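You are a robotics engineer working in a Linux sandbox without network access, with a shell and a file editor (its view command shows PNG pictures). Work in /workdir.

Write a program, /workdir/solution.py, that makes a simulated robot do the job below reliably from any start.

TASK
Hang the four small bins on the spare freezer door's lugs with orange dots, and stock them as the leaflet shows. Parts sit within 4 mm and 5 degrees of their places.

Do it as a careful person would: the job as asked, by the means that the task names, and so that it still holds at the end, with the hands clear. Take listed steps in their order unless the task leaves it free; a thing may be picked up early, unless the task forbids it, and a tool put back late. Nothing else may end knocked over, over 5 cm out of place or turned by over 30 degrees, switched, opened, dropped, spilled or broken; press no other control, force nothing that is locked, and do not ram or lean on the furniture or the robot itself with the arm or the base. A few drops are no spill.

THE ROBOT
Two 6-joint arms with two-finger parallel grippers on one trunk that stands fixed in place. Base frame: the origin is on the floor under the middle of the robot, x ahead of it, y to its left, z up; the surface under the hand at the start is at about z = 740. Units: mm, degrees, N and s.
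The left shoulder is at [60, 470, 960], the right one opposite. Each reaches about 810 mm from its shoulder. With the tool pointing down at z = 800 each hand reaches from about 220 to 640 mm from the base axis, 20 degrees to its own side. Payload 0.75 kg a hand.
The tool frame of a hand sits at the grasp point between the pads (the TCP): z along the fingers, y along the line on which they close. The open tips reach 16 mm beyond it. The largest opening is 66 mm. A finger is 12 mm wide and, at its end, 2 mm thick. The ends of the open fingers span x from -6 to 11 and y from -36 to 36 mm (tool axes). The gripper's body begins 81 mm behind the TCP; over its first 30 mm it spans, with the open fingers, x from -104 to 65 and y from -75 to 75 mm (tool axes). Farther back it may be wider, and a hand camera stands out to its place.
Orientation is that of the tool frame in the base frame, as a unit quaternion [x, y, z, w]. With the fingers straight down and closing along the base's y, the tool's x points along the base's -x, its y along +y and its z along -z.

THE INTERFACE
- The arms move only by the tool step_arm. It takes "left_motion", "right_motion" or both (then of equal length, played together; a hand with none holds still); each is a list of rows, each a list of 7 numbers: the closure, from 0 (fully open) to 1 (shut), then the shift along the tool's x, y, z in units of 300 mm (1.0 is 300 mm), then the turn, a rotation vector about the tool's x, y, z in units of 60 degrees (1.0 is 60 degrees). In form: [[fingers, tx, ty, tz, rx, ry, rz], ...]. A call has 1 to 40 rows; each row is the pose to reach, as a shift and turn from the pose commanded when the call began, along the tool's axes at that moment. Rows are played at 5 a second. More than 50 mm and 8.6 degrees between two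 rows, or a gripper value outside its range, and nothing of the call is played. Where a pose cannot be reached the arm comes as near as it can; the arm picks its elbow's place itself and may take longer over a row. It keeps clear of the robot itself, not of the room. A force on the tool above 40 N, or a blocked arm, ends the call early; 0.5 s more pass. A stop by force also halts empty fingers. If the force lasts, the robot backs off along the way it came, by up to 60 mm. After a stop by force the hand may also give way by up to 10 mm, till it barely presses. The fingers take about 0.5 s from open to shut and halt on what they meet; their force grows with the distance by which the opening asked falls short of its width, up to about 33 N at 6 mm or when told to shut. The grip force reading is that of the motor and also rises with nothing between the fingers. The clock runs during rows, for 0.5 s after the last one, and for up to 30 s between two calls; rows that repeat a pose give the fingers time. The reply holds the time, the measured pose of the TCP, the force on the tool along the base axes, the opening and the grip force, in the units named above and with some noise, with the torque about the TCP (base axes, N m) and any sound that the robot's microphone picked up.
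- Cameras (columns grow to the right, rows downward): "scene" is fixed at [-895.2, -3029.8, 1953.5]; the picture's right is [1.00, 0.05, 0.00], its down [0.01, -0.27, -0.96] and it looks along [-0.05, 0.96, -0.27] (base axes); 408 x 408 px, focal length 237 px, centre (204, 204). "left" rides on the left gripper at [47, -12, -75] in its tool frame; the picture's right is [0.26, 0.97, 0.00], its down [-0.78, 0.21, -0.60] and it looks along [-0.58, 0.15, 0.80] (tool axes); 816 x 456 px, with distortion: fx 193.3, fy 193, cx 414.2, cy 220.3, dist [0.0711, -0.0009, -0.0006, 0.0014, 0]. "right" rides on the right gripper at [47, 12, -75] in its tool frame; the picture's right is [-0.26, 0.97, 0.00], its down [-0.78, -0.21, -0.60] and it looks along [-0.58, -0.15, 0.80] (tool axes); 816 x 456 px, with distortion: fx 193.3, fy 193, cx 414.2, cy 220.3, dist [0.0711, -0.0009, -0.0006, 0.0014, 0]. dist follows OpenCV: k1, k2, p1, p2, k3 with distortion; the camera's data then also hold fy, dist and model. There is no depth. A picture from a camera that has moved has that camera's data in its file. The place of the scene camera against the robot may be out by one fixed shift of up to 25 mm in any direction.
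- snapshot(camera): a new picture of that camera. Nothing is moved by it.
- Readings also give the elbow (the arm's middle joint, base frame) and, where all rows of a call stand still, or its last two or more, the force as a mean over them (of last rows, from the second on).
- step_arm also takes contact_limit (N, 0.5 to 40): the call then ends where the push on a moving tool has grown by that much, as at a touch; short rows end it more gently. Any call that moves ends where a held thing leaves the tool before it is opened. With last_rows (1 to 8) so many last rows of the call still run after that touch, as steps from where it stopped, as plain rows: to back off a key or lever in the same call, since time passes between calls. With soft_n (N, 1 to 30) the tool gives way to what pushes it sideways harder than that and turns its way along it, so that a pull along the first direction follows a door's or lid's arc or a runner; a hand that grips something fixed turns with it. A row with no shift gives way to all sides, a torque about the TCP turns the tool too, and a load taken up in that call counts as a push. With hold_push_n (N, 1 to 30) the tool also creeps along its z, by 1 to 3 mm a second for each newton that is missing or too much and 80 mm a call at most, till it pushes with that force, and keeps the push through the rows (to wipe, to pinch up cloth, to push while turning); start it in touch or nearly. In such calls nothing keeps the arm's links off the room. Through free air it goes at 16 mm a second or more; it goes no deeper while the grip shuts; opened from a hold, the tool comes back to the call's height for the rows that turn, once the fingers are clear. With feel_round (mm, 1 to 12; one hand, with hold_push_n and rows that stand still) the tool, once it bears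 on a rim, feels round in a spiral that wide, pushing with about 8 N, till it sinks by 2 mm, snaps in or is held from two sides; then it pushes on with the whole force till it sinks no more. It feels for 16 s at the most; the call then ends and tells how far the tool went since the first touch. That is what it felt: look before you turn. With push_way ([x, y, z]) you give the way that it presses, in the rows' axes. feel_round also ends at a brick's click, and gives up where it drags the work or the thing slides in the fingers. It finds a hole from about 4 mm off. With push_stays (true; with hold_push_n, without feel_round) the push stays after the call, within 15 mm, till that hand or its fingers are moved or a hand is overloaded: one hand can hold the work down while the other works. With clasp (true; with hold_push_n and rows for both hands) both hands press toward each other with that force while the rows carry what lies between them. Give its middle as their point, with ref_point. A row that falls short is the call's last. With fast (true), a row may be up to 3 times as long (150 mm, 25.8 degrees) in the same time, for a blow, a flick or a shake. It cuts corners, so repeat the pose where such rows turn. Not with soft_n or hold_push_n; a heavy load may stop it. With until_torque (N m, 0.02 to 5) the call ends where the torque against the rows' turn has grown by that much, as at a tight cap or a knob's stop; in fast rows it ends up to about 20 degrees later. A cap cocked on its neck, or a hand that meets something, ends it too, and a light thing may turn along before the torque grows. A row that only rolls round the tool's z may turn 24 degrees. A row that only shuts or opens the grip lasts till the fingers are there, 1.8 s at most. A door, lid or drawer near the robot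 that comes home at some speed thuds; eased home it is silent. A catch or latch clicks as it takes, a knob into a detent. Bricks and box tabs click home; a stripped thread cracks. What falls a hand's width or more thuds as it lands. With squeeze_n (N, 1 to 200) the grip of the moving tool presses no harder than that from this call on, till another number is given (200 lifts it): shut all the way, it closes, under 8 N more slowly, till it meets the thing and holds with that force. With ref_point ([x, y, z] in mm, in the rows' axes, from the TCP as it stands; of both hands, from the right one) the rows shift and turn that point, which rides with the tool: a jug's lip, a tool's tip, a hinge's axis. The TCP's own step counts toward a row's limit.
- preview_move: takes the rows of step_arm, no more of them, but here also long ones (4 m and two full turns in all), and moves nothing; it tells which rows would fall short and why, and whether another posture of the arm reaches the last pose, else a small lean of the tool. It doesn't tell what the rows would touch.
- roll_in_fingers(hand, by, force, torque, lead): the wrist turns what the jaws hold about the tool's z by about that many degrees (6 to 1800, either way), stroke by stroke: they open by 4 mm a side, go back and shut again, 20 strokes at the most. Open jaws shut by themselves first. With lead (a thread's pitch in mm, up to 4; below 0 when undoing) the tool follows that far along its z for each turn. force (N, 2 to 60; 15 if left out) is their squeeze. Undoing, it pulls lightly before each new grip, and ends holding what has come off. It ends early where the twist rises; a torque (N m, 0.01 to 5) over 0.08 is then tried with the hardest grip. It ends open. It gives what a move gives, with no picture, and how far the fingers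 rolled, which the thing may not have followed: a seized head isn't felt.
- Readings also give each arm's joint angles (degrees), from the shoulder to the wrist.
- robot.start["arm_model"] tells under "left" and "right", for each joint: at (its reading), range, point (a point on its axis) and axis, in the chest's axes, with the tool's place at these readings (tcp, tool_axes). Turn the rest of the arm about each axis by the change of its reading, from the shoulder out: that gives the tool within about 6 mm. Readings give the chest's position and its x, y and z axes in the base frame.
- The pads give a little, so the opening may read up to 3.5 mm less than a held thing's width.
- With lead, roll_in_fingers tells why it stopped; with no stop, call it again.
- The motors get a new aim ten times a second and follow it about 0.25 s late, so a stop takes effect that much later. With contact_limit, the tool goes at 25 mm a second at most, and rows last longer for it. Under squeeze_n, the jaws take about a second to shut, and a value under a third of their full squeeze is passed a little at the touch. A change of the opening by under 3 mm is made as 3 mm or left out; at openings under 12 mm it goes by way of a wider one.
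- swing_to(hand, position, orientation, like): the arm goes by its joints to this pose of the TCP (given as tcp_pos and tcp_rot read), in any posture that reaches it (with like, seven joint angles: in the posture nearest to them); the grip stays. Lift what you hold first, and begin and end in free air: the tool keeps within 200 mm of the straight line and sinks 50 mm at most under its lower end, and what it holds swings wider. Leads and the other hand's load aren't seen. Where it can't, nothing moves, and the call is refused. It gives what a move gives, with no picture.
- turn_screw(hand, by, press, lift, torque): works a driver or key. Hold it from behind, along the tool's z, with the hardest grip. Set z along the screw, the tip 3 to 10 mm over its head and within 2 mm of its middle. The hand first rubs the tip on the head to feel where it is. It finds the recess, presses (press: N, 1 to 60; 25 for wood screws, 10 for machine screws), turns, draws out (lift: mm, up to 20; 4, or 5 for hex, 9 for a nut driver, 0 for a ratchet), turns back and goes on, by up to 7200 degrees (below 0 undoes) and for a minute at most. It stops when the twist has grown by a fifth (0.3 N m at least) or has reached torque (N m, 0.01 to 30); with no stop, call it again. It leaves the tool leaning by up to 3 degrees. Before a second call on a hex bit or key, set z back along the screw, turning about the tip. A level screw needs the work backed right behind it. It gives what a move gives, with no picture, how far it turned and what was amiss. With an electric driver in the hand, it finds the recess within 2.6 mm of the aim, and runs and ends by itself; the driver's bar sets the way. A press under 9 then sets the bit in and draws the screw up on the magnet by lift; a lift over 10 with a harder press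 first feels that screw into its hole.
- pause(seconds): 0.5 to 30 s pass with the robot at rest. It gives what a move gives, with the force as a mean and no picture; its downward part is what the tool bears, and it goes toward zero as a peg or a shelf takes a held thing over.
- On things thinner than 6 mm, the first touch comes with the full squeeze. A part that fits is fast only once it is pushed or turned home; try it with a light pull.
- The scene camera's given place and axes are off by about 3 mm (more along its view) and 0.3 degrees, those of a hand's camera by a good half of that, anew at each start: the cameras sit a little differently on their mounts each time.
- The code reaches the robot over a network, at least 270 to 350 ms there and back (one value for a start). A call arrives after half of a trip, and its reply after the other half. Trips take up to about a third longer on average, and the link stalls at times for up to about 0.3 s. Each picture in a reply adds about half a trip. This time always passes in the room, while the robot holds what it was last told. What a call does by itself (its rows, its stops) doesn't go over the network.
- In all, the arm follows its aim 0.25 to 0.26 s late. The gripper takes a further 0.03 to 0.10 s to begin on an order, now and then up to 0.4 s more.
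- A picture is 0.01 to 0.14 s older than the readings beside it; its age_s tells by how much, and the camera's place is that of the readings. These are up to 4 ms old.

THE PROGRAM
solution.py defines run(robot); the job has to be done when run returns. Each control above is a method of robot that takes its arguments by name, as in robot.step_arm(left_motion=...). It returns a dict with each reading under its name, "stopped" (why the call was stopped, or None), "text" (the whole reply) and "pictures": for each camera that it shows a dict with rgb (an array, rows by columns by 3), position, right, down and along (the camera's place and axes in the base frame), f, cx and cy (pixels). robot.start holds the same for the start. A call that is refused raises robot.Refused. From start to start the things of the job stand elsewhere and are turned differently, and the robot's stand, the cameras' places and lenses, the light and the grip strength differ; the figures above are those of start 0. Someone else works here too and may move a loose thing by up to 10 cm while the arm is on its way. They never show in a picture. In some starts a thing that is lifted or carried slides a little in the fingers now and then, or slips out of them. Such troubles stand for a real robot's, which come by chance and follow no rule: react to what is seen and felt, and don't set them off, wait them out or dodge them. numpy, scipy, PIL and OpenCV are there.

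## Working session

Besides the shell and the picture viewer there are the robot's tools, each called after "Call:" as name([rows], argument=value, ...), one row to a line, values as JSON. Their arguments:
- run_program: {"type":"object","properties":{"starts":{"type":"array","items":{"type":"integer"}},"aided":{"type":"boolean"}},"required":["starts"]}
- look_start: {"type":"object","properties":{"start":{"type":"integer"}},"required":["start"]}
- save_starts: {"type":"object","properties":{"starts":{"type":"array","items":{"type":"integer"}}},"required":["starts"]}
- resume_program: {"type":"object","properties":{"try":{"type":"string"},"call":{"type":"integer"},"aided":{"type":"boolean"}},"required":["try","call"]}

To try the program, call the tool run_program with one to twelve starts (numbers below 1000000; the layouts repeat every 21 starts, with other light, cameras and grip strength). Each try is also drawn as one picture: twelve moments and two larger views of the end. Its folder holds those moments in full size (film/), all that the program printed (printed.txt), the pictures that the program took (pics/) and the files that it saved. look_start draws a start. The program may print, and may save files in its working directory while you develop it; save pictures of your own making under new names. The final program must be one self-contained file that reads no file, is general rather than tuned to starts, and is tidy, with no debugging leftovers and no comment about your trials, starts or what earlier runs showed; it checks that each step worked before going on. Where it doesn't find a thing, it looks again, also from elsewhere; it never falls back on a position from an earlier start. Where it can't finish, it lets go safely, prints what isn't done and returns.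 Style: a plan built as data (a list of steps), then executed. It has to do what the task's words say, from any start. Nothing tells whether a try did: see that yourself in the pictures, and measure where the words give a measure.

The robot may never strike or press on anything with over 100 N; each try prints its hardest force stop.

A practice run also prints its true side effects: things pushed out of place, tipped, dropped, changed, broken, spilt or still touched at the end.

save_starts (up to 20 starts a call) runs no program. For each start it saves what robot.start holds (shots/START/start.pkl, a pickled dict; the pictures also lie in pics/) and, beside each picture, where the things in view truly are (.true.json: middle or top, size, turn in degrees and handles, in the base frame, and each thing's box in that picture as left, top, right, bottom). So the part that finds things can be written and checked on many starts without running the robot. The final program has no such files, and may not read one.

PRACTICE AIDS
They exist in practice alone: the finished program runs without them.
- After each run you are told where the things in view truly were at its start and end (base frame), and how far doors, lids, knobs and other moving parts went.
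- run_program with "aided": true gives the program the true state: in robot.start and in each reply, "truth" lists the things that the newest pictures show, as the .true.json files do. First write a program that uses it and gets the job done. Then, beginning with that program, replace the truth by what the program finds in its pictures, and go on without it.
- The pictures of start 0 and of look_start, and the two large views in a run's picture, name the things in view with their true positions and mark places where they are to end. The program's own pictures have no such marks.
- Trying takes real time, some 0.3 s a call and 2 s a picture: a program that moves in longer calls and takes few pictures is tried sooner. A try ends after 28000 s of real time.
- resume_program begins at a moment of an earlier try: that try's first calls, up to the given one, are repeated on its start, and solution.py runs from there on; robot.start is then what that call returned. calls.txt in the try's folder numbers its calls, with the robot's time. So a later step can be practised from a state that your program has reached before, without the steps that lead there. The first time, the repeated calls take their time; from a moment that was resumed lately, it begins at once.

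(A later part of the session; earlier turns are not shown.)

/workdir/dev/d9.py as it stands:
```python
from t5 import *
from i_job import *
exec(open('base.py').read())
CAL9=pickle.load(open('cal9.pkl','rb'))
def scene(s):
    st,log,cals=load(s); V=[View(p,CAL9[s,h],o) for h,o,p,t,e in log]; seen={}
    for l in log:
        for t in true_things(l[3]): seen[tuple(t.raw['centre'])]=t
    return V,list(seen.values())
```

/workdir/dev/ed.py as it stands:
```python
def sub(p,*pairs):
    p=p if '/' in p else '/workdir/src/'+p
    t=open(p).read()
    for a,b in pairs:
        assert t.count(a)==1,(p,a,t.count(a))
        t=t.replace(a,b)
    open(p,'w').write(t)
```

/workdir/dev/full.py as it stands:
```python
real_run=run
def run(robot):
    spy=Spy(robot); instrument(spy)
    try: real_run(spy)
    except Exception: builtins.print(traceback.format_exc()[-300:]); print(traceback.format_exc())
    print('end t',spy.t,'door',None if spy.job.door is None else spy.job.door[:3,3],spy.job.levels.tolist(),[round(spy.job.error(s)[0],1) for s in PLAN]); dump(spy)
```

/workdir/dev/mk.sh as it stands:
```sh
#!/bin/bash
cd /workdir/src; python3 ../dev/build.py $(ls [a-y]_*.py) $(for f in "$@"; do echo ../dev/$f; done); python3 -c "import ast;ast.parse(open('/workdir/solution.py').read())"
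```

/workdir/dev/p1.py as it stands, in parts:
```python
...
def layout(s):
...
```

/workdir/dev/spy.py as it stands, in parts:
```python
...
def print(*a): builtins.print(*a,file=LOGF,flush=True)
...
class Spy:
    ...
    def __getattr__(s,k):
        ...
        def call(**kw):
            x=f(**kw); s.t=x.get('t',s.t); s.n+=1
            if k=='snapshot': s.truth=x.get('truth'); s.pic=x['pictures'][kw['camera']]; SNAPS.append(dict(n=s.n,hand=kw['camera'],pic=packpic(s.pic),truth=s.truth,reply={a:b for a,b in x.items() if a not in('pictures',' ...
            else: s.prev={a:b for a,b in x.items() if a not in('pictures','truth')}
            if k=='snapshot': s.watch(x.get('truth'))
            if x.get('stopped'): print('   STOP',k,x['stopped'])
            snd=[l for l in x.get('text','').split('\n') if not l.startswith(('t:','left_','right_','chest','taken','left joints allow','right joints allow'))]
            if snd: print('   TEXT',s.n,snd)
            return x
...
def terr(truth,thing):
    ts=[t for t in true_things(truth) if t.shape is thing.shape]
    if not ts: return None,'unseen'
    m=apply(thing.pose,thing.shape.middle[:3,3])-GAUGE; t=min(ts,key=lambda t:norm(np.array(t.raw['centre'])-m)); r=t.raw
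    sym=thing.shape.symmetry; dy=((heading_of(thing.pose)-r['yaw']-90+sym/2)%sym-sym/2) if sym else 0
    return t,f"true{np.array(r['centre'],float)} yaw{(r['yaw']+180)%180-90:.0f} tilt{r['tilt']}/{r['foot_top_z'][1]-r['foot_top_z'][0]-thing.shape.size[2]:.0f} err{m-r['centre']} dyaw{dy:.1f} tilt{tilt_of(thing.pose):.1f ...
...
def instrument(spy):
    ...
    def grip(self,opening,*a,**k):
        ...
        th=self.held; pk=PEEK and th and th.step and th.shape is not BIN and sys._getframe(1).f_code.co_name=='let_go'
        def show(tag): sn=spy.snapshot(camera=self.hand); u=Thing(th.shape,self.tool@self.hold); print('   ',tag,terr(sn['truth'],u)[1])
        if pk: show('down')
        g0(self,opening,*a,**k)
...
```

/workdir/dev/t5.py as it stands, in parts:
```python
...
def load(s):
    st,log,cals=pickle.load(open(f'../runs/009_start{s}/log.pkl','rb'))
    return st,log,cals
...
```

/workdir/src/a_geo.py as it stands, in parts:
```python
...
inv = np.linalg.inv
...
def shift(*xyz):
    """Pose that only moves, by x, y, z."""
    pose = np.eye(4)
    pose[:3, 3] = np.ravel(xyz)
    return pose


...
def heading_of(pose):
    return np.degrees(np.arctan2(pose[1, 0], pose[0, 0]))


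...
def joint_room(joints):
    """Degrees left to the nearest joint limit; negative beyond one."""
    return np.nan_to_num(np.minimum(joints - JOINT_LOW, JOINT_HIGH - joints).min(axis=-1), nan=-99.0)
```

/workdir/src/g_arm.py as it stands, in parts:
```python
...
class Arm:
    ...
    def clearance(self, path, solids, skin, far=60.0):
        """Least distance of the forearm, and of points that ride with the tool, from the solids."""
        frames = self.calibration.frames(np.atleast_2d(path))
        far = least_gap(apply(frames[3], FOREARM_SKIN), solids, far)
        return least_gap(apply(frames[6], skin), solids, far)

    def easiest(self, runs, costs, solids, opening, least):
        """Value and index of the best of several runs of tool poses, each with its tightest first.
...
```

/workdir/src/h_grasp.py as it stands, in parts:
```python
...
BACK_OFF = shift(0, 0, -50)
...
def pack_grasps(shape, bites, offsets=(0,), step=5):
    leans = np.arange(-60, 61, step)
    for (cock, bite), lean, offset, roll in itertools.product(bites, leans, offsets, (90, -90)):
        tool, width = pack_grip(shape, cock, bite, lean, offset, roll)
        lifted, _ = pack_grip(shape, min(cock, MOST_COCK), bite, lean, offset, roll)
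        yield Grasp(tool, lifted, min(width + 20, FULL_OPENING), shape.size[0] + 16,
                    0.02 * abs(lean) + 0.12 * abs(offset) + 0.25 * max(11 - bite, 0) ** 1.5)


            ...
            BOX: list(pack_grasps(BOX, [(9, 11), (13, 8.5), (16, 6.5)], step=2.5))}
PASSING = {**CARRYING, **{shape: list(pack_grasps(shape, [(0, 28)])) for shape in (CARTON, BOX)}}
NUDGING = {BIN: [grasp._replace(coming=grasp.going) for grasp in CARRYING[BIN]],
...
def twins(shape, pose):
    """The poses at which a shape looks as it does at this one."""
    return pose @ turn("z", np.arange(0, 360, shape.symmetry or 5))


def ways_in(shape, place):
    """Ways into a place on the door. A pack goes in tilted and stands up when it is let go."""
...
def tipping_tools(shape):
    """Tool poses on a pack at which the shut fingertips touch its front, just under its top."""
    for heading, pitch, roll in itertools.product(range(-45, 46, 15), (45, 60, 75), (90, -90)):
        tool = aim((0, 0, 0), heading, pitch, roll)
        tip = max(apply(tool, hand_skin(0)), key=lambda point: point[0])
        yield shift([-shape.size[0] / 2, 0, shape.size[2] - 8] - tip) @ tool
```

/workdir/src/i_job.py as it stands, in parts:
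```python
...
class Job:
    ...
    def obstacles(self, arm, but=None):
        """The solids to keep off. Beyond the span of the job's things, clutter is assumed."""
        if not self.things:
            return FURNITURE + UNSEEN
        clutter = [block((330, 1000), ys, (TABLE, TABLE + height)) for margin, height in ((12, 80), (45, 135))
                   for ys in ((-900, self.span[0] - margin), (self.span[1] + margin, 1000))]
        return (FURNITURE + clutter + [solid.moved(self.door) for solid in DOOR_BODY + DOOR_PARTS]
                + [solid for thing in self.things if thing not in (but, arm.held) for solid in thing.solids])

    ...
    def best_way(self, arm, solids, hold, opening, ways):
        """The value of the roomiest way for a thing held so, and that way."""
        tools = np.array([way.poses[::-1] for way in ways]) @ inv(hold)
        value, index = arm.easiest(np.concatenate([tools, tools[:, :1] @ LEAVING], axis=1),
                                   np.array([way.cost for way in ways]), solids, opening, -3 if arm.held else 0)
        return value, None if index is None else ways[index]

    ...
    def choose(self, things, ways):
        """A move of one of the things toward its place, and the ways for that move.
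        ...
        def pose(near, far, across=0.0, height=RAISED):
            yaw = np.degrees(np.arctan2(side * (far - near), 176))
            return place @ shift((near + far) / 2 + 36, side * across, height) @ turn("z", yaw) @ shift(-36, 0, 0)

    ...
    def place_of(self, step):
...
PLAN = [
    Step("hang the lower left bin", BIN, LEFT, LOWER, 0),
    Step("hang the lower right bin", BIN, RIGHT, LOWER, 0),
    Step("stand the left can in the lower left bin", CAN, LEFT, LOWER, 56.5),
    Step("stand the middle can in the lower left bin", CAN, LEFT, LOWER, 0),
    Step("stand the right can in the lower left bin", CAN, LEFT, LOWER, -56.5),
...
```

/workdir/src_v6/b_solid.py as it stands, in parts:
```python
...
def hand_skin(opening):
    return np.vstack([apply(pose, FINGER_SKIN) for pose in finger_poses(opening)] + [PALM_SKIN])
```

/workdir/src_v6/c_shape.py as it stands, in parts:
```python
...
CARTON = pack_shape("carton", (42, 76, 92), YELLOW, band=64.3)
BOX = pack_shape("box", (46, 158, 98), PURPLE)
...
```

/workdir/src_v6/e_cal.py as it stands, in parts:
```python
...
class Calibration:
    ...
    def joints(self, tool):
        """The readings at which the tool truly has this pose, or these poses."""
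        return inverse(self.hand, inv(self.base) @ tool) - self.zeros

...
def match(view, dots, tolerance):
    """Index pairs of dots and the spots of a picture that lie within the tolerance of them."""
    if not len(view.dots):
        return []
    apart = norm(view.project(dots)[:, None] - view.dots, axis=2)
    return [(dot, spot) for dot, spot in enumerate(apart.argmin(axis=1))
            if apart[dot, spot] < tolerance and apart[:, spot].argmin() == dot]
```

```bash
cd /workdir/dev; ls ../shots; python3 - <<'E'
from ed import sub
sub('h_grasp.py',("0.25 * max(11 - bite, 0) ** 1.5)","30 / bite - 1)"),("list(pack_grasps(shape, [(0, 28)]))","list(pack_grasps(shape, [(0, 28), (0, 15)], step=10))"))
E
(python3 p1.py 0 1 2 3 4 5 6 7 8 9 > /tmp/pa.txt 2>&1 &  python3 p1.py 10 11 12 13 14 15 16 17 18 19 > /tmp/pb.txt 2>&1; wait); cat /tmp/pa.txt /tmp/pb.txt | awk '/^start/{printf "\n%s %s: ",$2,$3; next} {r=($3=="RELAY"); a=r?$4:$3; v=r?$5:$4; match($0,/tilt[0-9]+/); t=substr($0,RSTART+4,RLENGTH-4); if($1=="no"||$1=="Traceback") printf "[%s] ",$0; else printf "%s%s%s%s%s ",substr($1,1,3),(r?">":"."),a,substr(v,2),(t>0?"/"t:"")}'
```

```text
0
1
10
11
12
13
14
15
16
17
18
19
2
3
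4
5
6
7
8
9

0 10: bin.l-5.8 bin.l-12.1 can.l10.1 can.l1.1 can.l-5.9 car>r8.8 car.l-0.3/14 car>r11.3 car.l0.1/14 bin>l6.0 bin.l-3.8 bin>l7.4 bin.l-6.7 box.l2.4/12 
1 10: bin.l-5.8 bin.l-12.1 can.l10.1 can.l1.1 can.l-5.3 car>r3.4 car.l-0.3/14 car>r10.1 car.l0.1/14 bin>l6.0 bin.l-3.8 bin>l7.4 bin.l-6.7 box.l2.4/12 
2 10: bin.l-5.8 bin.l-12.1 can.l10.1 can.l1.1 can>r10.2 can.l-5.3 car>r5.1 car.l-0.2/14 car>r10.9 car.l-0.1/14 bin>l6.0 bin.l-3.8 bin>l7.4 bin.l-6.7 box.l2.4/12 
3 10: bin.l-5.8 bin.l-12.1 can.l10.2 can.l1.3 can.l-6.0 car>r10.3 car.l-0.3/14 car>r11.2 car.l0.1/14 bin>l6.0 bin.l-3.8 bin>l7.4 bin.l-6.7 box.l2.2/12 
4 10: bin.l-5.8 bin.l-12.1 can.l10.1 can.l1.1 can.l-5.6 car>r10.3 car.l-0.3/14 car>r10.5 car.l0.1/14 bin>l6.0 bin.l-3.8 bin>l7.4 bin.l-6.7 box.l2.4/12 
5 10: bin.l-5.8 bin.l-12.1 can.l10.1 can.l1.1 can.l-5.4 car>r10.3 car.l-0.3/14 car>r11.3 car.l0.1/14 bin>l6.0 bin.l-3.8 bin>l7.4 bin.l-6.7 box.l2.4/12 
6 10: bin.l-5.8 bin.l-12.1 can.l10.1 can.l1.1 can>r10.5 can.l-5.3 car>r10.8 car.l-0.2/14 car>r11.1 car.l-0.1/14 bin>l6.0 bin.l-3.8 bin>l7.4 bin.l-6.7 box.l2.0/12 
7 10: bin.l-6.7 bin.l-10.0 can.l10.1 can.l1.1 can>r10.8 can.l-5.3 car>r9.1 car.l-0.2/14 car>r11.0 car.l-0.1/14 bin>l6.4 bin.l-3.8 bin>l8.1 bin.l-7.4 box.l2.4/12 
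8 10: bin.l-6.6 bin.l-9.9 can.l10.1 can.l1.1 can.l-5.3 car>r10.3 car.l-0.3/14 car>r11.3 car.l0.1/14 bin>l6.7 bin.l-3.7 bin>l8.1 bin.l-7.3 box.l2.4/12 
9 10: bin.l-5.8 bin.l-12.1 can.l10.0 can.l1.2 can.l-5.2 car>r10.3 car.l-0.4/14 car>r11.3 car.l0.0/14 bin>l6.0 bin.l-3.8 bin>l7.4 bin.l-6.7 box.l2.6/12 
10 10: bin.l-5.9 bin.l-14.8 can.l10.1 can.l1.3 can>r11.5 can.l-5.3 car>r10.5 car.l5.8/11 car.r-37.0/17 bin>l-1.2 bin.l-5.1 bin>l5.5 bin.l-6.8 box.l2.8/12 
11 10: bin.l-5.8 bin.l-12.1 can.l10.1 can.l1.1 can.l-5.3 car>r10.8 car.l-0.3/14 car>r11.6 car.l0.1/14 bin>l6.0 bin.l-3.8 bin>l7.4 bin.l-6.7 box.l2.4/12 
12 10: bin.l-5.8 bin.l-11.5 can.l10.2 can.l0.6 can>r10.2 can.l-5.3 car>r10.5 car.l-0.3/14 car>r11.0 car.l-0.0/14 bin>l6.1 bin.l-3.8 bin>l8.1 bin.l-7.4 box.l-0.5/11 
13 10: bin.l-5.8 bin.l-12.1 can.l10.1 can.l1.1 can.l-5.3 car>r6.3 car.l-0.4/14 car>r8.9 car.l0.1/14 bin>l6.0 bin.l-3.8 bin>l7.4 bin.l-6.7 box.l2.5/12 
14 10: bin.l-5.8 bin.l-12.1 can.l10.1 can.l1.1 can.l-5.3 car>r10.5 car.l-0.3/14 car>r11.3 car.l0.1/14 bin>l4.9 bin.l-3.8 bin>l8.1 bin.l-7.6 box.l1.6/12 
15 10: bin.l-5.8 bin.l-12.1 can.l10.2 can.l1.4 can>r11.2 can.l-5.3 car>r4.8 car.l-0.3/14 car>r11.1 car.l-0.1/14 bin>l6.0 bin.l-3.8 bin>l7.4 bin.l-6.7 box.l2.6/12 
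16 10: bin.l-5.8 bin.l-11.3 can.l10.2 can.l1.3 can>r11.4 can.l-5.3 car>r10.8 car.l-0.2/14 car>r0.9 car.l-0.1/14 bin>l6.3 bin.l-3.8 bin>l7.4 bin.l-6.8 box.l2.4/12 
17 10: bin.l-5.8 bin.l-12.1 can.l10.1 can.l1.1 can.l-5.3 car>r10.3 car.l-0.3/14 car.r-9.8/14 bin>l6.0 bin.l-3.8 bin>l7.4 bin.l-6.7 box.l2.4/12 
18 10: bin.l-5.8 bin.l-12.1 can.l10.1 can.l1.0 can.l-5.4 car>r10.5 car.l-0.3/14 car>r11.0 car.l0.1/14 bin>l4.9 bin.l-3.7 bin>l8.1 bin.l-7.6 box.l1.2/12 
19 10: bin.l-5.8 bin.l-12.1 can.l10.2 can.l1.4 can.l-5.4 car>r10.4 car.l-0.4/14 car>r10.4 car.l0.1/14 bin>l6.0 bin.l-3.8 bin>l7.4 bin.l-6.7 box.l2.6/12 
```

```bash
cd /workdir/dev; cat > p9.py <<'E'
from p1 import *
job=layout(int(sys.argv[1]))
for step in PLAN[:7]:
    place=job.place_of(step); ways=ways_in(step.shape,place)
    while True:
        loose=[x for x in job.things if x.shape is step.shape and x.step is None]
        if step is PLAN[6]:
            t=loose[0]; print(job.span,[(x.shape.name,x.pose[:3,3],heading_of(x.pose).round()) for x in job.things if not x.step])
            arm=job.arms[1]; S=job.obstacles(arm,t)
            for g in PASSING[CARTON][6:20]+PASSING[CARTON][36:44]:
                for tw in twins(CARTON,t.pose):
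                    T=tw@g.pose; j=arm.calibration.joints(np.array([T,T@BACK_OFF,shift(0,0,25)@T]))
                    if joint_room(j).min()>0: print(g.pose[:3,3],g.pose[:3,2],j[0].round(),joint_room(j).min().round(),[(k,round(arm.clearance(j,[s],hand_skin(g.coming)),1)) for k,s in enumerate(S) if arm.clearance(j,[s],hand_skin(g.coming))<10])
            break
        m,ch=job.choose(loose,ways); v,w=job.best_way(m.arm,job.obstacles(m.arm,m.thing),inv(m.grasp.pose),m.grasp.going,ch)
        job.vacated.append(m.thing.pose); m.thing.pose=place if ch is ways else w.poses[-1]
        if ch is ways: m.thing.step=step; break
E
python3 p9.py 10 | cut -c1-220; python3 p9.py 17 | cut -c1-220
```

```text
(np.float64(-287.59959105773305), np.float64(597.5)) [('bin', array([397., 501., 744.]), np.float64(0.0)), ('bin', array([503., 501., 744.]), np.float64(0.0)), ('carton', array([ 393., -264.,  740.]), np.float64(86.0)), 
[-0.  -6.3 78.9] [ 0.   0.5 -0.9] [24. 38. 86. 14. 83. 23.] 28.0 [(2, np.float64(-4.0)), (4, np.float64(-1.0))]
[-0.  -6.3 78.9] [ 0.   0.5 -0.9] [ 43.  15. 129. -57.  26. -82.] 14.0 [(2, np.float64(-3.2)), (4, np.float64(8.3))]
[-0.  -0.2 82.4] [ 0.   0.5 -0.9] [  25.   37.   87.   14.   83. -156.] 12.0 [(2, np.float64(-2.2)), (4, np.float64(2.5))]
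[-0.  -0.2 82.4] [ 0.   0.5 -0.9] [ 42.  15. 128. -56.  26.  95.] 14.0 [(2, np.float64(-1.6)), (4, np.float64(6.3))]
[-0.  -3.6 79.7] [ 0.   0.3 -0.9] [26. 32. 94. 11. 72. 26.] 34.0 [(2, np.float64(-1.8)), (4, np.float64(8.6))]
[-0.  -3.6 79.7] [ 0.   0.3 -0.9] [  39.   16.  123.  -28.   29. -114.] 17.0 [(2, np.float64(-1.8))]
[-0.   3.  82.1] [ 0.   0.3 -0.9] [  27.   31.   96.   11.   71. -154.] 14.0 [(2, np.float64(-2.1)), (4, np.float64(9.9))]
[-0.   3.  82.1] [ 0.   0.3 -0.9] [ 38.  16. 122. -27.  30.  65.] 18.0 [(2, np.float64(-1.7))]
[-0.  -0.8 80.1] [ 0.   0.2 -1. ] [ 29.  26. 102.   6.  60.  29.] 40.0 [(2, np.float64(-1.4)), (4, np.float64(9.4))]
[-0.  -0.8 80.1] [ 0.   0.2 -1. ] [  35.   18.  117.  -10.   38. -133.] 26.0 [(2, np.float64(-2.1))]
[-0.   6.1 81.3] [ 0.   0.2 -1. ] [  29.   25.  104.    6.   60. -150.] 18.0 [(2, np.float64(-1.9))]
[-0.   6.1 81.3] [ 0.   0.2 -1. ] [ 34.  19. 115. -10.  39.  46.] 27.0 [(2, np.float64(-1.9))]
[-0.  2. 80.] [ 0.  0. -1.] [ 32.  21. 110.   0.  49.  36.] 37.0 [(2, np.float64(-1.2))]
[-0.  2. 80.] [ 0.  0. -1.] [  32.   22.  109.   -0.   49. -144.] 24.0 [(2, np.float64(-2.6))]
[-0. -2. 80.] [ 0.  0. -1.] [  32.   22.  109.    0.   49. -144.] 24.0 [(2, np.float64(-2.6))]
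[-0. -2. 80.] [ 0.  0. -1.] [ 32.  21. 110.  -0.  49.  36.] 37.0 [(2, np.float64(-1.2))]
[-0.  -6.1 81.3] [ 0.  -0.2 -1. ] [ 34.  19. 115. -10.  39.  46.] 27.0 [(2, np.float64(-1.9))]
[-0.  -6.1 81.3] [ 0.  -0.2 -1. ] [  29.   25.  104.    6.   60. -150.] 18.0 [(2, np.float64(-1.9))]
[-0.   0.8 80.1] [ 0.  -0.2 -1. ] [  35.   18.  117.  -10.   38. -133.] 26.0 [(2, np.float64(-2.1))]
[-0.   0.8 80.1] [ 0.  -0.2 -1. ] [ 29.  26. 102.   6.  60.  29.] 40.0 [(2, np.float64(-1.4)), (4, np.float64(9.4))]
[-0.  -3.  82.1] [ 0.  -0.3 -0.9] [ 38.  16. 122. -27.  30.  65.] 18.0 [(2, np.float64(-1.7))]
[-0.  -3.  82.1] [ 0.  -0.3 -0.9] [  27.   31.   96.   11.   71. -154.] 14.0 [(2, np.float64(-2.1)), (4, np.float64(9.9))]
[-0.   3.6 79.7] [ 0.  -0.3 -0.9] [  39.   16.  123.  -28.   29. -114.] 17.0 [(2, np.float64(-1.8))]
[-0.   3.6 79.7] [ 0.  -0.3 -0.9] [26. 32. 94. 11. 72. 26.] 34.0 [(2, np.float64(-1.8)), (4, np.float64(8.6))]
[-0.   0.2 82.4] [ 0.  -0.5 -0.9] [ 42.  15. 128. -56.  26.  95.] 14.0 [(2, np.float64(-1.6)), (4, np.float64(6.3))]
[-0.   0.2 82.4] [ 0.  -0.5 -0.9] [  25.   37.   87.   14.   83. -156.] 12.0 [(2, np.float64(-2.2)), (4, np.float64(2.5))]
[-0.   6.3 78.9] [ 0.  -0.5 -0.9] [ 43.  15. 129. -57.  26. -82.] 14.0 [(2, np.float64(-3.2)), (4, np.float64(8.3))]
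[-0.   6.3 78.9] [ 0.  -0.5 -0.9] [24. 38. 86. 14. 83. 23.] 28.0 [(2, np.float64(-4.0)), (4, np.float64(-1.0))]
[-0.  -0.8 93.1] [ 0.   0.2 -1. ] [ 29.  25. 102.   6.  62.  30.] 41.0 [(2, np.float64(0.8)), (4, np.float64(9.9))]
[-0.  -0.8 93.1] [ 0.   0.2 -1. ] [  35.   16.  116.  -10.   40. -134.] 28.0 [(2, np.float64(1.0))]
[-0.   6.1 94.3] [ 0.   0.2 -1. ] [  29.   24.  103.    6.   62. -150.] 18.0 [(2, np.float64(0.8))]
[-0.   6.1 94.3] [ 0.   0.2 -1. ] [ 34.  17. 115.  -9.  41.  45.] 29.0 [(2, np.float64(0.8))]
[-0.  2. 93.] [ 0.  0. -1.] [ 32.  20. 110.   0.  51.  36.] 39.0 [(2, np.float64(0.8))]
[-0.  2. 93.] [ 0.  0. -1.] [  32.   20.  109.   -0.   51. -144.] 24.0 [(2, np.float64(0.4))]
[-0. -2. 93.] [ 0.  0. -1.] [  32.   20.  109.    0.   51. -144.] 24.0 [(2, np.float64(0.4))]
[-0. -2. 93.] [ 0.  0. -1.] [ 32.  20. 110.  -0.  51.  36.] 39.0 [(2, np.float64(0.8))]
[-0.  -6.1 94.3] [ 0.  -0.2 -1. ] [ 34.  17. 115.  -9.  41.  45.] 29.0 [(2, np.float64(0.8))]
[-0.  -6.1 94.3] [ 0.  -0.2 -1. ] [  29.   24.  103.    6.   62. -150.] 18.0 [(2, np.float64(0.8))]
[-0.   0.8 93.1] [ 0.  -0.2 -1. ] [  35.   16.  116.  -10.   40. -134.] 28.0 [(2, np.float64(1.0))]
[-0.   0.8 93.1] [ 0.  -0.2 -1. ] [ 29.  25. 102.   6.  62.  30.] 41.0 [(2, np.float64(0.8)), (4, np.float64(9.9))]
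[-0.  -3.  95.1] [ 0.  -0.3 -0.9] [ 38.  14. 122. -26.  32.  63.] 20.0 [(2, np.float64(0.9))]
[-0.  -3.  95.1] [ 0.  -0.3 -0.9] [  27.   29.   95.   11.   73. -154.] 14.0 [(2, np.float64(0.8)), (4, np.float64(9.9))]
[-0.   3.6 92.7] [ 0.  -0.3 -0.9] [  39.   14.  123.  -27.   31. -116.] 19.0 [(2, np.float64(1.1))]
[-0.   3.6 92.7] [ 0.  -0.3 -0.9] [26. 30. 94. 10. 74. 26.] 36.0 [(2, np.float64(0.7)), (4, np.float64(8.6))]
(np.float64(-328.0), np.float64(547.5)) [('bin', array([397., 451., 744.]), np.float64(0.0)), ('bin', array([503., 451., 744.]), np.float64(0.0)), ('carton', array([ 462., -307.,  740.]), np.float64(-90.0)), ('box', arra
[-0.  -6.3 78.9] [ 0.   0.5 -0.9] [  29.   18.  123.  -51.   18. -105.] 6.0 [(2, np.float64(-4.2)), (4, np.float64(-1.0))]
[-0.  -6.3 78.9] [ 0.   0.5 -0.9] [18. 47. 68.  9. 94. 16.] 16.0 [(2, np.float64(-4.2)), (4, np.float64(-1.0))]
[-0.  -0.2 82.4] [ 0.   0.5 -0.9] [ 28.  18. 122. -48.  19.  71.] 7.0 [(2, np.float64(-4.4)), (4, np.float64(2.5))]
[-0.  -0.2 82.4] [ 0.   0.5 -0.9] [  18.   46.   70.    9.   93. -164.] 4.0 [(2, np.float64(-4.4)), (4, np.float64(2.5))]
[-0.  -3.6 79.7] [ 0.   0.3 -0.9] [  26.   20.  116.  -19.   28. -138.] 16.0 [(2, np.float64(-4.3)), (4, np.float64(9.0))]
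[-0.  -3.6 79.7] [ 0.   0.3 -0.9] [19. 40. 79.  6. 80. 17.] 26.0 [(2, np.float64(-4.3)), (4, np.float64(9.0))]
[-0.   3.  82.1] [ 0.   0.3 -0.9] [ 26.  20. 114. -18.  28.  41.] 16.0 [(2, np.float64(-4.4)), (4, np.float64(9.1))]
[-0.   3.  82.1] [ 0.   0.3 -0.9] [  19.   39.   81.    7.   80. -163.] 5.0 [(2, np.float64(-4.4)), (4, np.float64(9.1))]
[-0.  -0.8 80.1] [ 0.   0.2 -1. ] [  24.   23.  107.   -6.   40. -152.] 16.0 [(2, np.float64(-4.3)), (4, np.float64(9.0))]
[-0.  -0.8 80.1] [ 0.   0.2 -1. ] [20. 33. 90.  4. 67. 19.] 33.0 [(2, np.float64(-4.3)), (4, np.float64(9.0))]
[-0.   6.1 81.3] [ 0.   0.2 -1. ] [ 24.  24. 106.  -6.  41.  28.] 29.0 [(2, np.float64(-4.4)), (4, np.float64(9.1))]
[-0.   6.1 81.3] [ 0.   0.2 -1. ] [  21.   32.   91.    4.   66. -161.] 7.0 [(2, np.float64(-4.4)), (4, np.float64(9.1))]
[-0.  2. 80.] [ 0.  0. -1.] [  22.   28.   98.   -0.   54. -158.] 10.0 [(2, np.float64(-4.3)), (4, np.float64(9.0))]
[-0.  2. 80.] [ 0.  0. -1.] [22. 27. 99.  0. 53. 22.] 39.0 [(2, np.float64(-4.3)), (4, np.float64(9.0))]
[-0. -2. 80.] [ 0.  0. -1.] [22. 27. 99. -0. 53. 22.] 39.0 [(2, np.float64(-4.3)), (4, np.float64(9.0))]
[-0. -2. 80.] [ 0.  0. -1.] [  22.   28.   98.    0.   54. -158.] 10.0 [(2, np.float64(-4.3)), (4, np.float64(9.0))]
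[-0.  -6.1 81.3] [ 0.  -0.2 -1. ] [  21.   32.   91.    4.   66. -161.] 7.0 [(2, np.float64(-4.4)), (4, np.float64(9.1))]
[-0.  -6.1 81.3] [ 0.  -0.2 -1. ] [ 24.  24. 106.  -6.  41.  28.] 29.0 [(2, np.float64(-4.4)), (4, np.float64(9.1))]
[-0.   0.8 80.1] [ 0.  -0.2 -1. ] [20. 33. 90.  4. 67. 19.] 33.0 [(2, np.float64(-4.3)), (4, np.float64(9.0))]
[-0.   0.8 80.1] [ 0.  -0.2 -1. ] [  24.   23.  107.   -6.   40. -152.] 16.0 [(2, np.float64(-4.3)), (4, np.float64(9.0))]
[-0.  -3.  82.1] [ 0.  -0.3 -0.9] [  19.   39.   81.    7.   80. -163.] 5.0 [(2, np.float64(-4.4)), (4, np.float64(9.1))]
[-0.  -3.  82.1] [ 0.  -0.3 -0.9] [ 26.  20. 114. -18.  28.  41.] 16.0 [(2, np.float64(-4.4)), (4, np.float64(9.1))]
[-0.   3.6 79.7] [ 0.  -0.3 -0.9] [19. 40. 79.  6. 80. 17.] 26.0 [(2, np.float64(-4.3)), (4, np.float64(9.0))]
[-0.   3.6 79.7] [ 0.  -0.3 -0.9] [  26.   20.  116.  -19.   28. -138.] 16.0 [(2, np.float64(-4.3)), (4, np.float64(9.0))]
[-0.   0.2 82.4] [ 0.  -0.5 -0.9] [  18.   46.   70.    9.   93. -164.] 4.0 [(2, np.float64(-4.4)), (4, np.float64(2.5))]
[-0.   0.2 82.4] [ 0.  -0.5 -0.9] [ 28.  18. 122. -48.  19.  71.] 7.0 [(2, np.float64(-4.4)), (4, np.float64(2.5))]
[-0.   6.3 78.9] [ 0.  -0.5 -0.9] [18. 47. 68.  9. 94. 16.] 16.0 [(2, np.float64(-4.2)), (4, np.float64(-1.0))]
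[-0.   6.3 78.9] [ 0.  -0.5 -0.9] [  29.   18.  123.  -51.   18. -105.] 6.0 [(2, np.float64(-4.2)), (4, np.float64(-1.0))]
[-0.  -0.8 93.1] [ 0.   0.2 -1. ] [  24.   22.  107.   -6.   42. -152.] 15.0 [(2, np.float64(-0.5)), (4, np.float64(9.4))]
[-0.  -0.8 93.1] [ 0.   0.2 -1. ] [20. 32. 89.  4. 69. 19.] 34.0 [(2, np.float64(-0.5)), (4, np.float64(9.4))]
[-0.   6.1 94.3] [ 0.   0.2 -1. ] [ 24.  22. 105.  -6.  43.  28.] 31.0 [(2, np.float64(-0.5)), (4, np.float64(9.5))]
[-0.   6.1 94.3] [ 0.   0.2 -1. ] [  21.   31.   91.    4.   68. -161.] 7.0 [(2, np.float64(-0.5)), (4, np.float64(9.5))]
[-0.  2. 93.] [ 0.  0. -1.] [  22.   27.   98.   -0.   56. -158.] 10.0 [(2, np.float64(-0.5)), (4, np.float64(9.4))]
[-0.  2. 93.] [ 0.  0. -1.] [22. 26. 99.  0. 55. 22.] 40.0 [(2, np.float64(-0.5)), (4, np.float64(9.4))]
[-0. -2. 93.] [ 0.  0. -1.] [22. 26. 99. -0. 55. 22.] 40.0 [(2, np.float64(-0.5)), (4, np.float64(9.4))]
[-0. -2. 93.] [ 0.  0. -1.] [  22.   27.   98.    0.   56. -158.] 10.0 [(2, np.float64(-0.5)), (4, np.float64(9.4))]
[-0.  -6.1 94.3] [ 0.  -0.2 -1. ] [  21.   31.   91.    4.   68. -161.] 7.0 [(2, np.float64(-0.5)), (4, np.float64(9.5))]
[-0.  -6.1 94.3] [ 0.  -0.2 -1. ] [ 24.  22. 105.  -6.  43.  28.] 31.0 [(2, np.float64(-0.5)), (4, np.float64(9.5))]
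[-0.   0.8 93.1] [ 0.  -0.2 -1. ] [20. 32. 89.  4. 69. 19.] 34.0 [(2, np.float64(-0.5)), (4, np.float64(9.4))]
[-0.   0.8 93.1] [ 0.  -0.2 -1. ] [  24.   22.  107.   -6.   42. -152.] 15.0 [(2, np.float64(-0.5)), (4, np.float64(9.4))]
[-0.  -3.  95.1] [ 0.  -0.3 -0.9] [  19.   37.   81.    7.   81. -163.] 5.0 [(2, np.float64(-0.5))]
[-0.  -3.  95.1] [ 0.  -0.3 -0.9] [ 26.  19. 114. -17.  31.  39.] 19.0 [(2, np.float64(-0.5))]
[-0.   3.6 92.7] [ 0.  -0.3 -0.9] [19. 39. 79.  6. 82. 17.] 27.0 [(2, np.float64(-0.5)), (4, np.float64(9.0))]
[-0.   3.6 92.7] [ 0.  -0.3 -0.9] [  26.   18.  115.  -18.   30. -140.] 18.0 [(2, np.float64(-0.5)), (4, np.float64(9.0))]
```

View /workdir/shots/10/pics/000_right.png

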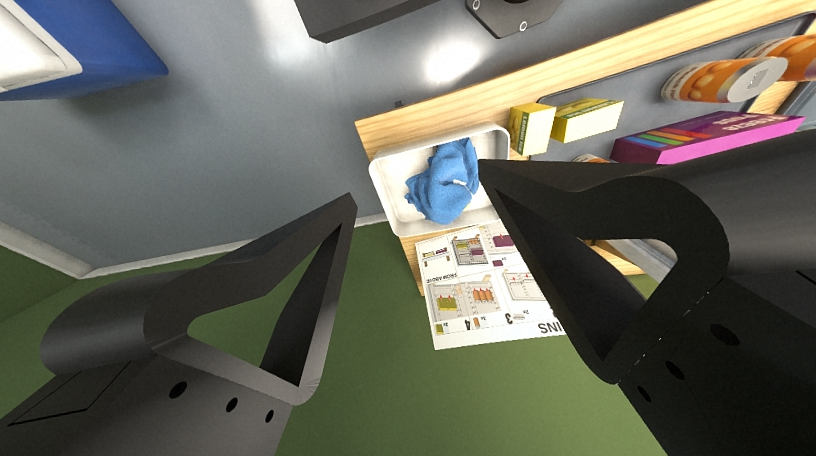

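```bash
cd /workdir/dev; python3 - <<'E'
import json,glob,collections
import numpy as np
for s in range(20):
    seen={}
    for f in glob.glob(f'../shots/{s}/pics/*.true.json'):
        d=json.load(open(f)); d=d if isinstance(d,list) else d.get('things',d)
        for t in d: seen[t['name'],tuple(t.get('centre',t.get('top',[0])))]=t
    mine=[t for t in seen.values() if t['name'] in('small door bin','peach nectar can','lemon ice carton','freeze pop box')]
    lo=min(mine,key=lambda t:t['centre'][1])
    oth=[t for t in seen.values() if t not in mine and 'centre' in t and t['name'] not in('spare freezer door',) and 300<t['centre'][0]<900 and abs(t['centre'][1])<900]
    print(s,lo['name'][:5],lo['centre'][:2],'|',[(t['name'][:12],t['centre'],t['size'],t['yaw']) for t in oth if s in(0,10,17,12,16,2) ] )
E
```

```text
Traceback (most recent call last):
  File "<stdin>", line 11, in <module>
KeyError: 'size'
```

```bash
cd /workdir/dev; python3 - <<'E'
import json,glob,collections
import numpy as np
for s in (0,2,10,12,16,17):
    seen={}
    for f in glob.glob(f'../shots/{s}/pics/*.true.json'):
        d=json.load(open(f)); d=d if isinstance(d,list) else d.get('things',d)
        for t in d: seen[t['name'],tuple(t.get('centre',t.get('top',[0])))]=t
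    mine=[t for t in seen.values() if t['name'] in('small door bin','peach nectar can','lemon ice carton','freeze pop box')]
    lo=min(mine,key=lambda t:t['centre'][1])
    oth=[t for t in seen.values() if t not in mine and 'size' in t and t['name'] not in('spare freezer door',) and 300<t['centre'][0]<900 and abs(t['centre'][1])<900]
    print(s,lo['name'][:5],lo['centre'][:2],'|',*[f"{t['name'][:14]} {[int(x) for x in t['centre']]} {[int(x) for x in t['size']]} {t['yaw']:.0f};" for t in oth] )
E
```

```text
0 lemon [399.0, -233.0] | white tub [481, -505, 777] [300, 230, 75] -90;
2 lemon [488.0, -234.0] | white tub [481, -505, 777] [300, 230, 75] -90;
10 lemon [393.0, -264.0] | white tub [481, -455, 777] [300, 230, 75] -90;
12 lemon [462.0, -268.0] | white tub [481, -505, 777] [300, 230, 75] -90;
16 peach [499.0, -242.0] | white tub [481, -505, 777] [300, 230, 75] -90;
17 lemon [462.0, -307.0] | white tub [481, -505, 777] [300, 230, 75] -90;
```

```bash
cd /workdir/dev; python3 - <<'E'
from ed import sub
sub('i_job.py',("((12, 80), (45, 135))","((17, 78), (45, 135))"))
E
cat > pl.sh <<'E'
#!/bin/bash
awk '/^start/{printf "\n%s %s: ",$2,$3; next} {r=($3=="RELAY"); a=r?$4:$3; v=r?$5:$4; match($0,/tilt[0-9]+/); t=substr($0,RSTART+4,RLENGTH-4); if($1=="no"||$1=="Traceback") printf "[%s] ",$0; else printf "%s%s%s%s%s ",substr($1,1,3),(r?">":"."),a,substr(v,2),(t>0?"/"t:"")} END{print ""}'
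E
chmod +x pl.sh; python3 p1.py 10 17 16 | ./pl.sh; cat > p10.py <<'E'
from p1 import *
job=layout(int(sys.argv[1]))
for step in PLAN:
    t=[x for x in job.things if x.shape is step.shape and not x.step][0]; place=job.place_of(step); t.pose=place; t.step=step
    if step.shape in(CARTON,BOX):
        t.pose=place@shift(4,0,0); tools=np.array(list(tipping_tools(t.shape))); st=t.pose@np.array([shift(x,0,z) for x,z in((13,0),(13,24),(-8,0),(-35,24))])
        for arm in job.arms:
            v,k=arm.easiest(st@tools[:,None],0,job.obstacles(arm,t),0,3); print(step.words,arm.hand,v,None if k is None else (tools[k][:3,2],arm.calibration.joints(st[0]@tools[k])))
        t.pose=place
E
python3 p10.py 0
```

```text
10 10: bin.l-5.9 bin.l-14.8 can.l10.1 can.l1.3 can>r11.5 can.l-5.3 car>r10.5 car.l5.8/11 car>r3.6 car.l4.9/11 bin>l-1.2 bin.l-5.1 bin>l5.5 bin.l-6.8 box.l2.8/12 
17 10: bin.l-5.8 bin.l-12.1 can.l10.1 can.l1.1 can.l-5.3 car>r10.3 car.l-0.3/14 car>r1.6 car.l0.1/14 bin>l6.0 bin.l-3.8 bin>l7.4 bin.l-6.7 box.l2.4/12 
16 10: bin.l-5.8 bin.l-11.3 can.l10.2 can.l1.3 can>r11.4 can.l-5.3 car>r10.8 car.l-0.2/14 car>r0.9 car.l-0.1/14 bin>l6.3 bin.l-3.8 bin>l7.4 bin.l-6.8 box.l2.4/12 
stand the left carton in the lower right bin left 12.0 (array([ 0.7, -0.2, -0.7]), array([ 42.7,  49.1,  47.7, -27.7,  45.1, -49.3]))
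stand the left carton in the lower right bin right 9.730564349960996 (array([ 0.8,  0.4, -0.5]), array([ 46.9,  59.5,  35.8, -30.9,  29.4, 126.2]))
stand the right carton in the lower right bin left 11.567806185918796 (array([ 0.8, -0.4, -0.5]), array([ 46.4,  55.3,  44.1, -34.3,  25.7, -50.1]))
stand the right carton in the lower right bin right 12.0 (array([ 0.8,  0.2, -0.5]), array([ 46.2,  47.9,  58.4, -58.7,  31.6, -18.7]))
stand the box in the upper left bin left 12.0 (array([ 0.6, -0.4, -0.7]), array([  22.8,   20.6,   70.7,    7.3,   44.1, -100.3]))
stand the box in the upper left bin right -inf None
```

```bash
cd /workdir/dev; python3 - <<'E'
from ed import sub
sub('/workdir/dev/spy.py',("            x=f(**kw); s.t","            if s.t>2000: raise TimeoutError\n            x=f(**kw); s.t"),
("terr(sn['truth'],u)[1])\n","terr(sn['truth'],u)[1],f'j3 {self.joints[2]:.0f}')\n"))
E
./mk.sh base.py spy.py full.py
```

```text
(no output)
```

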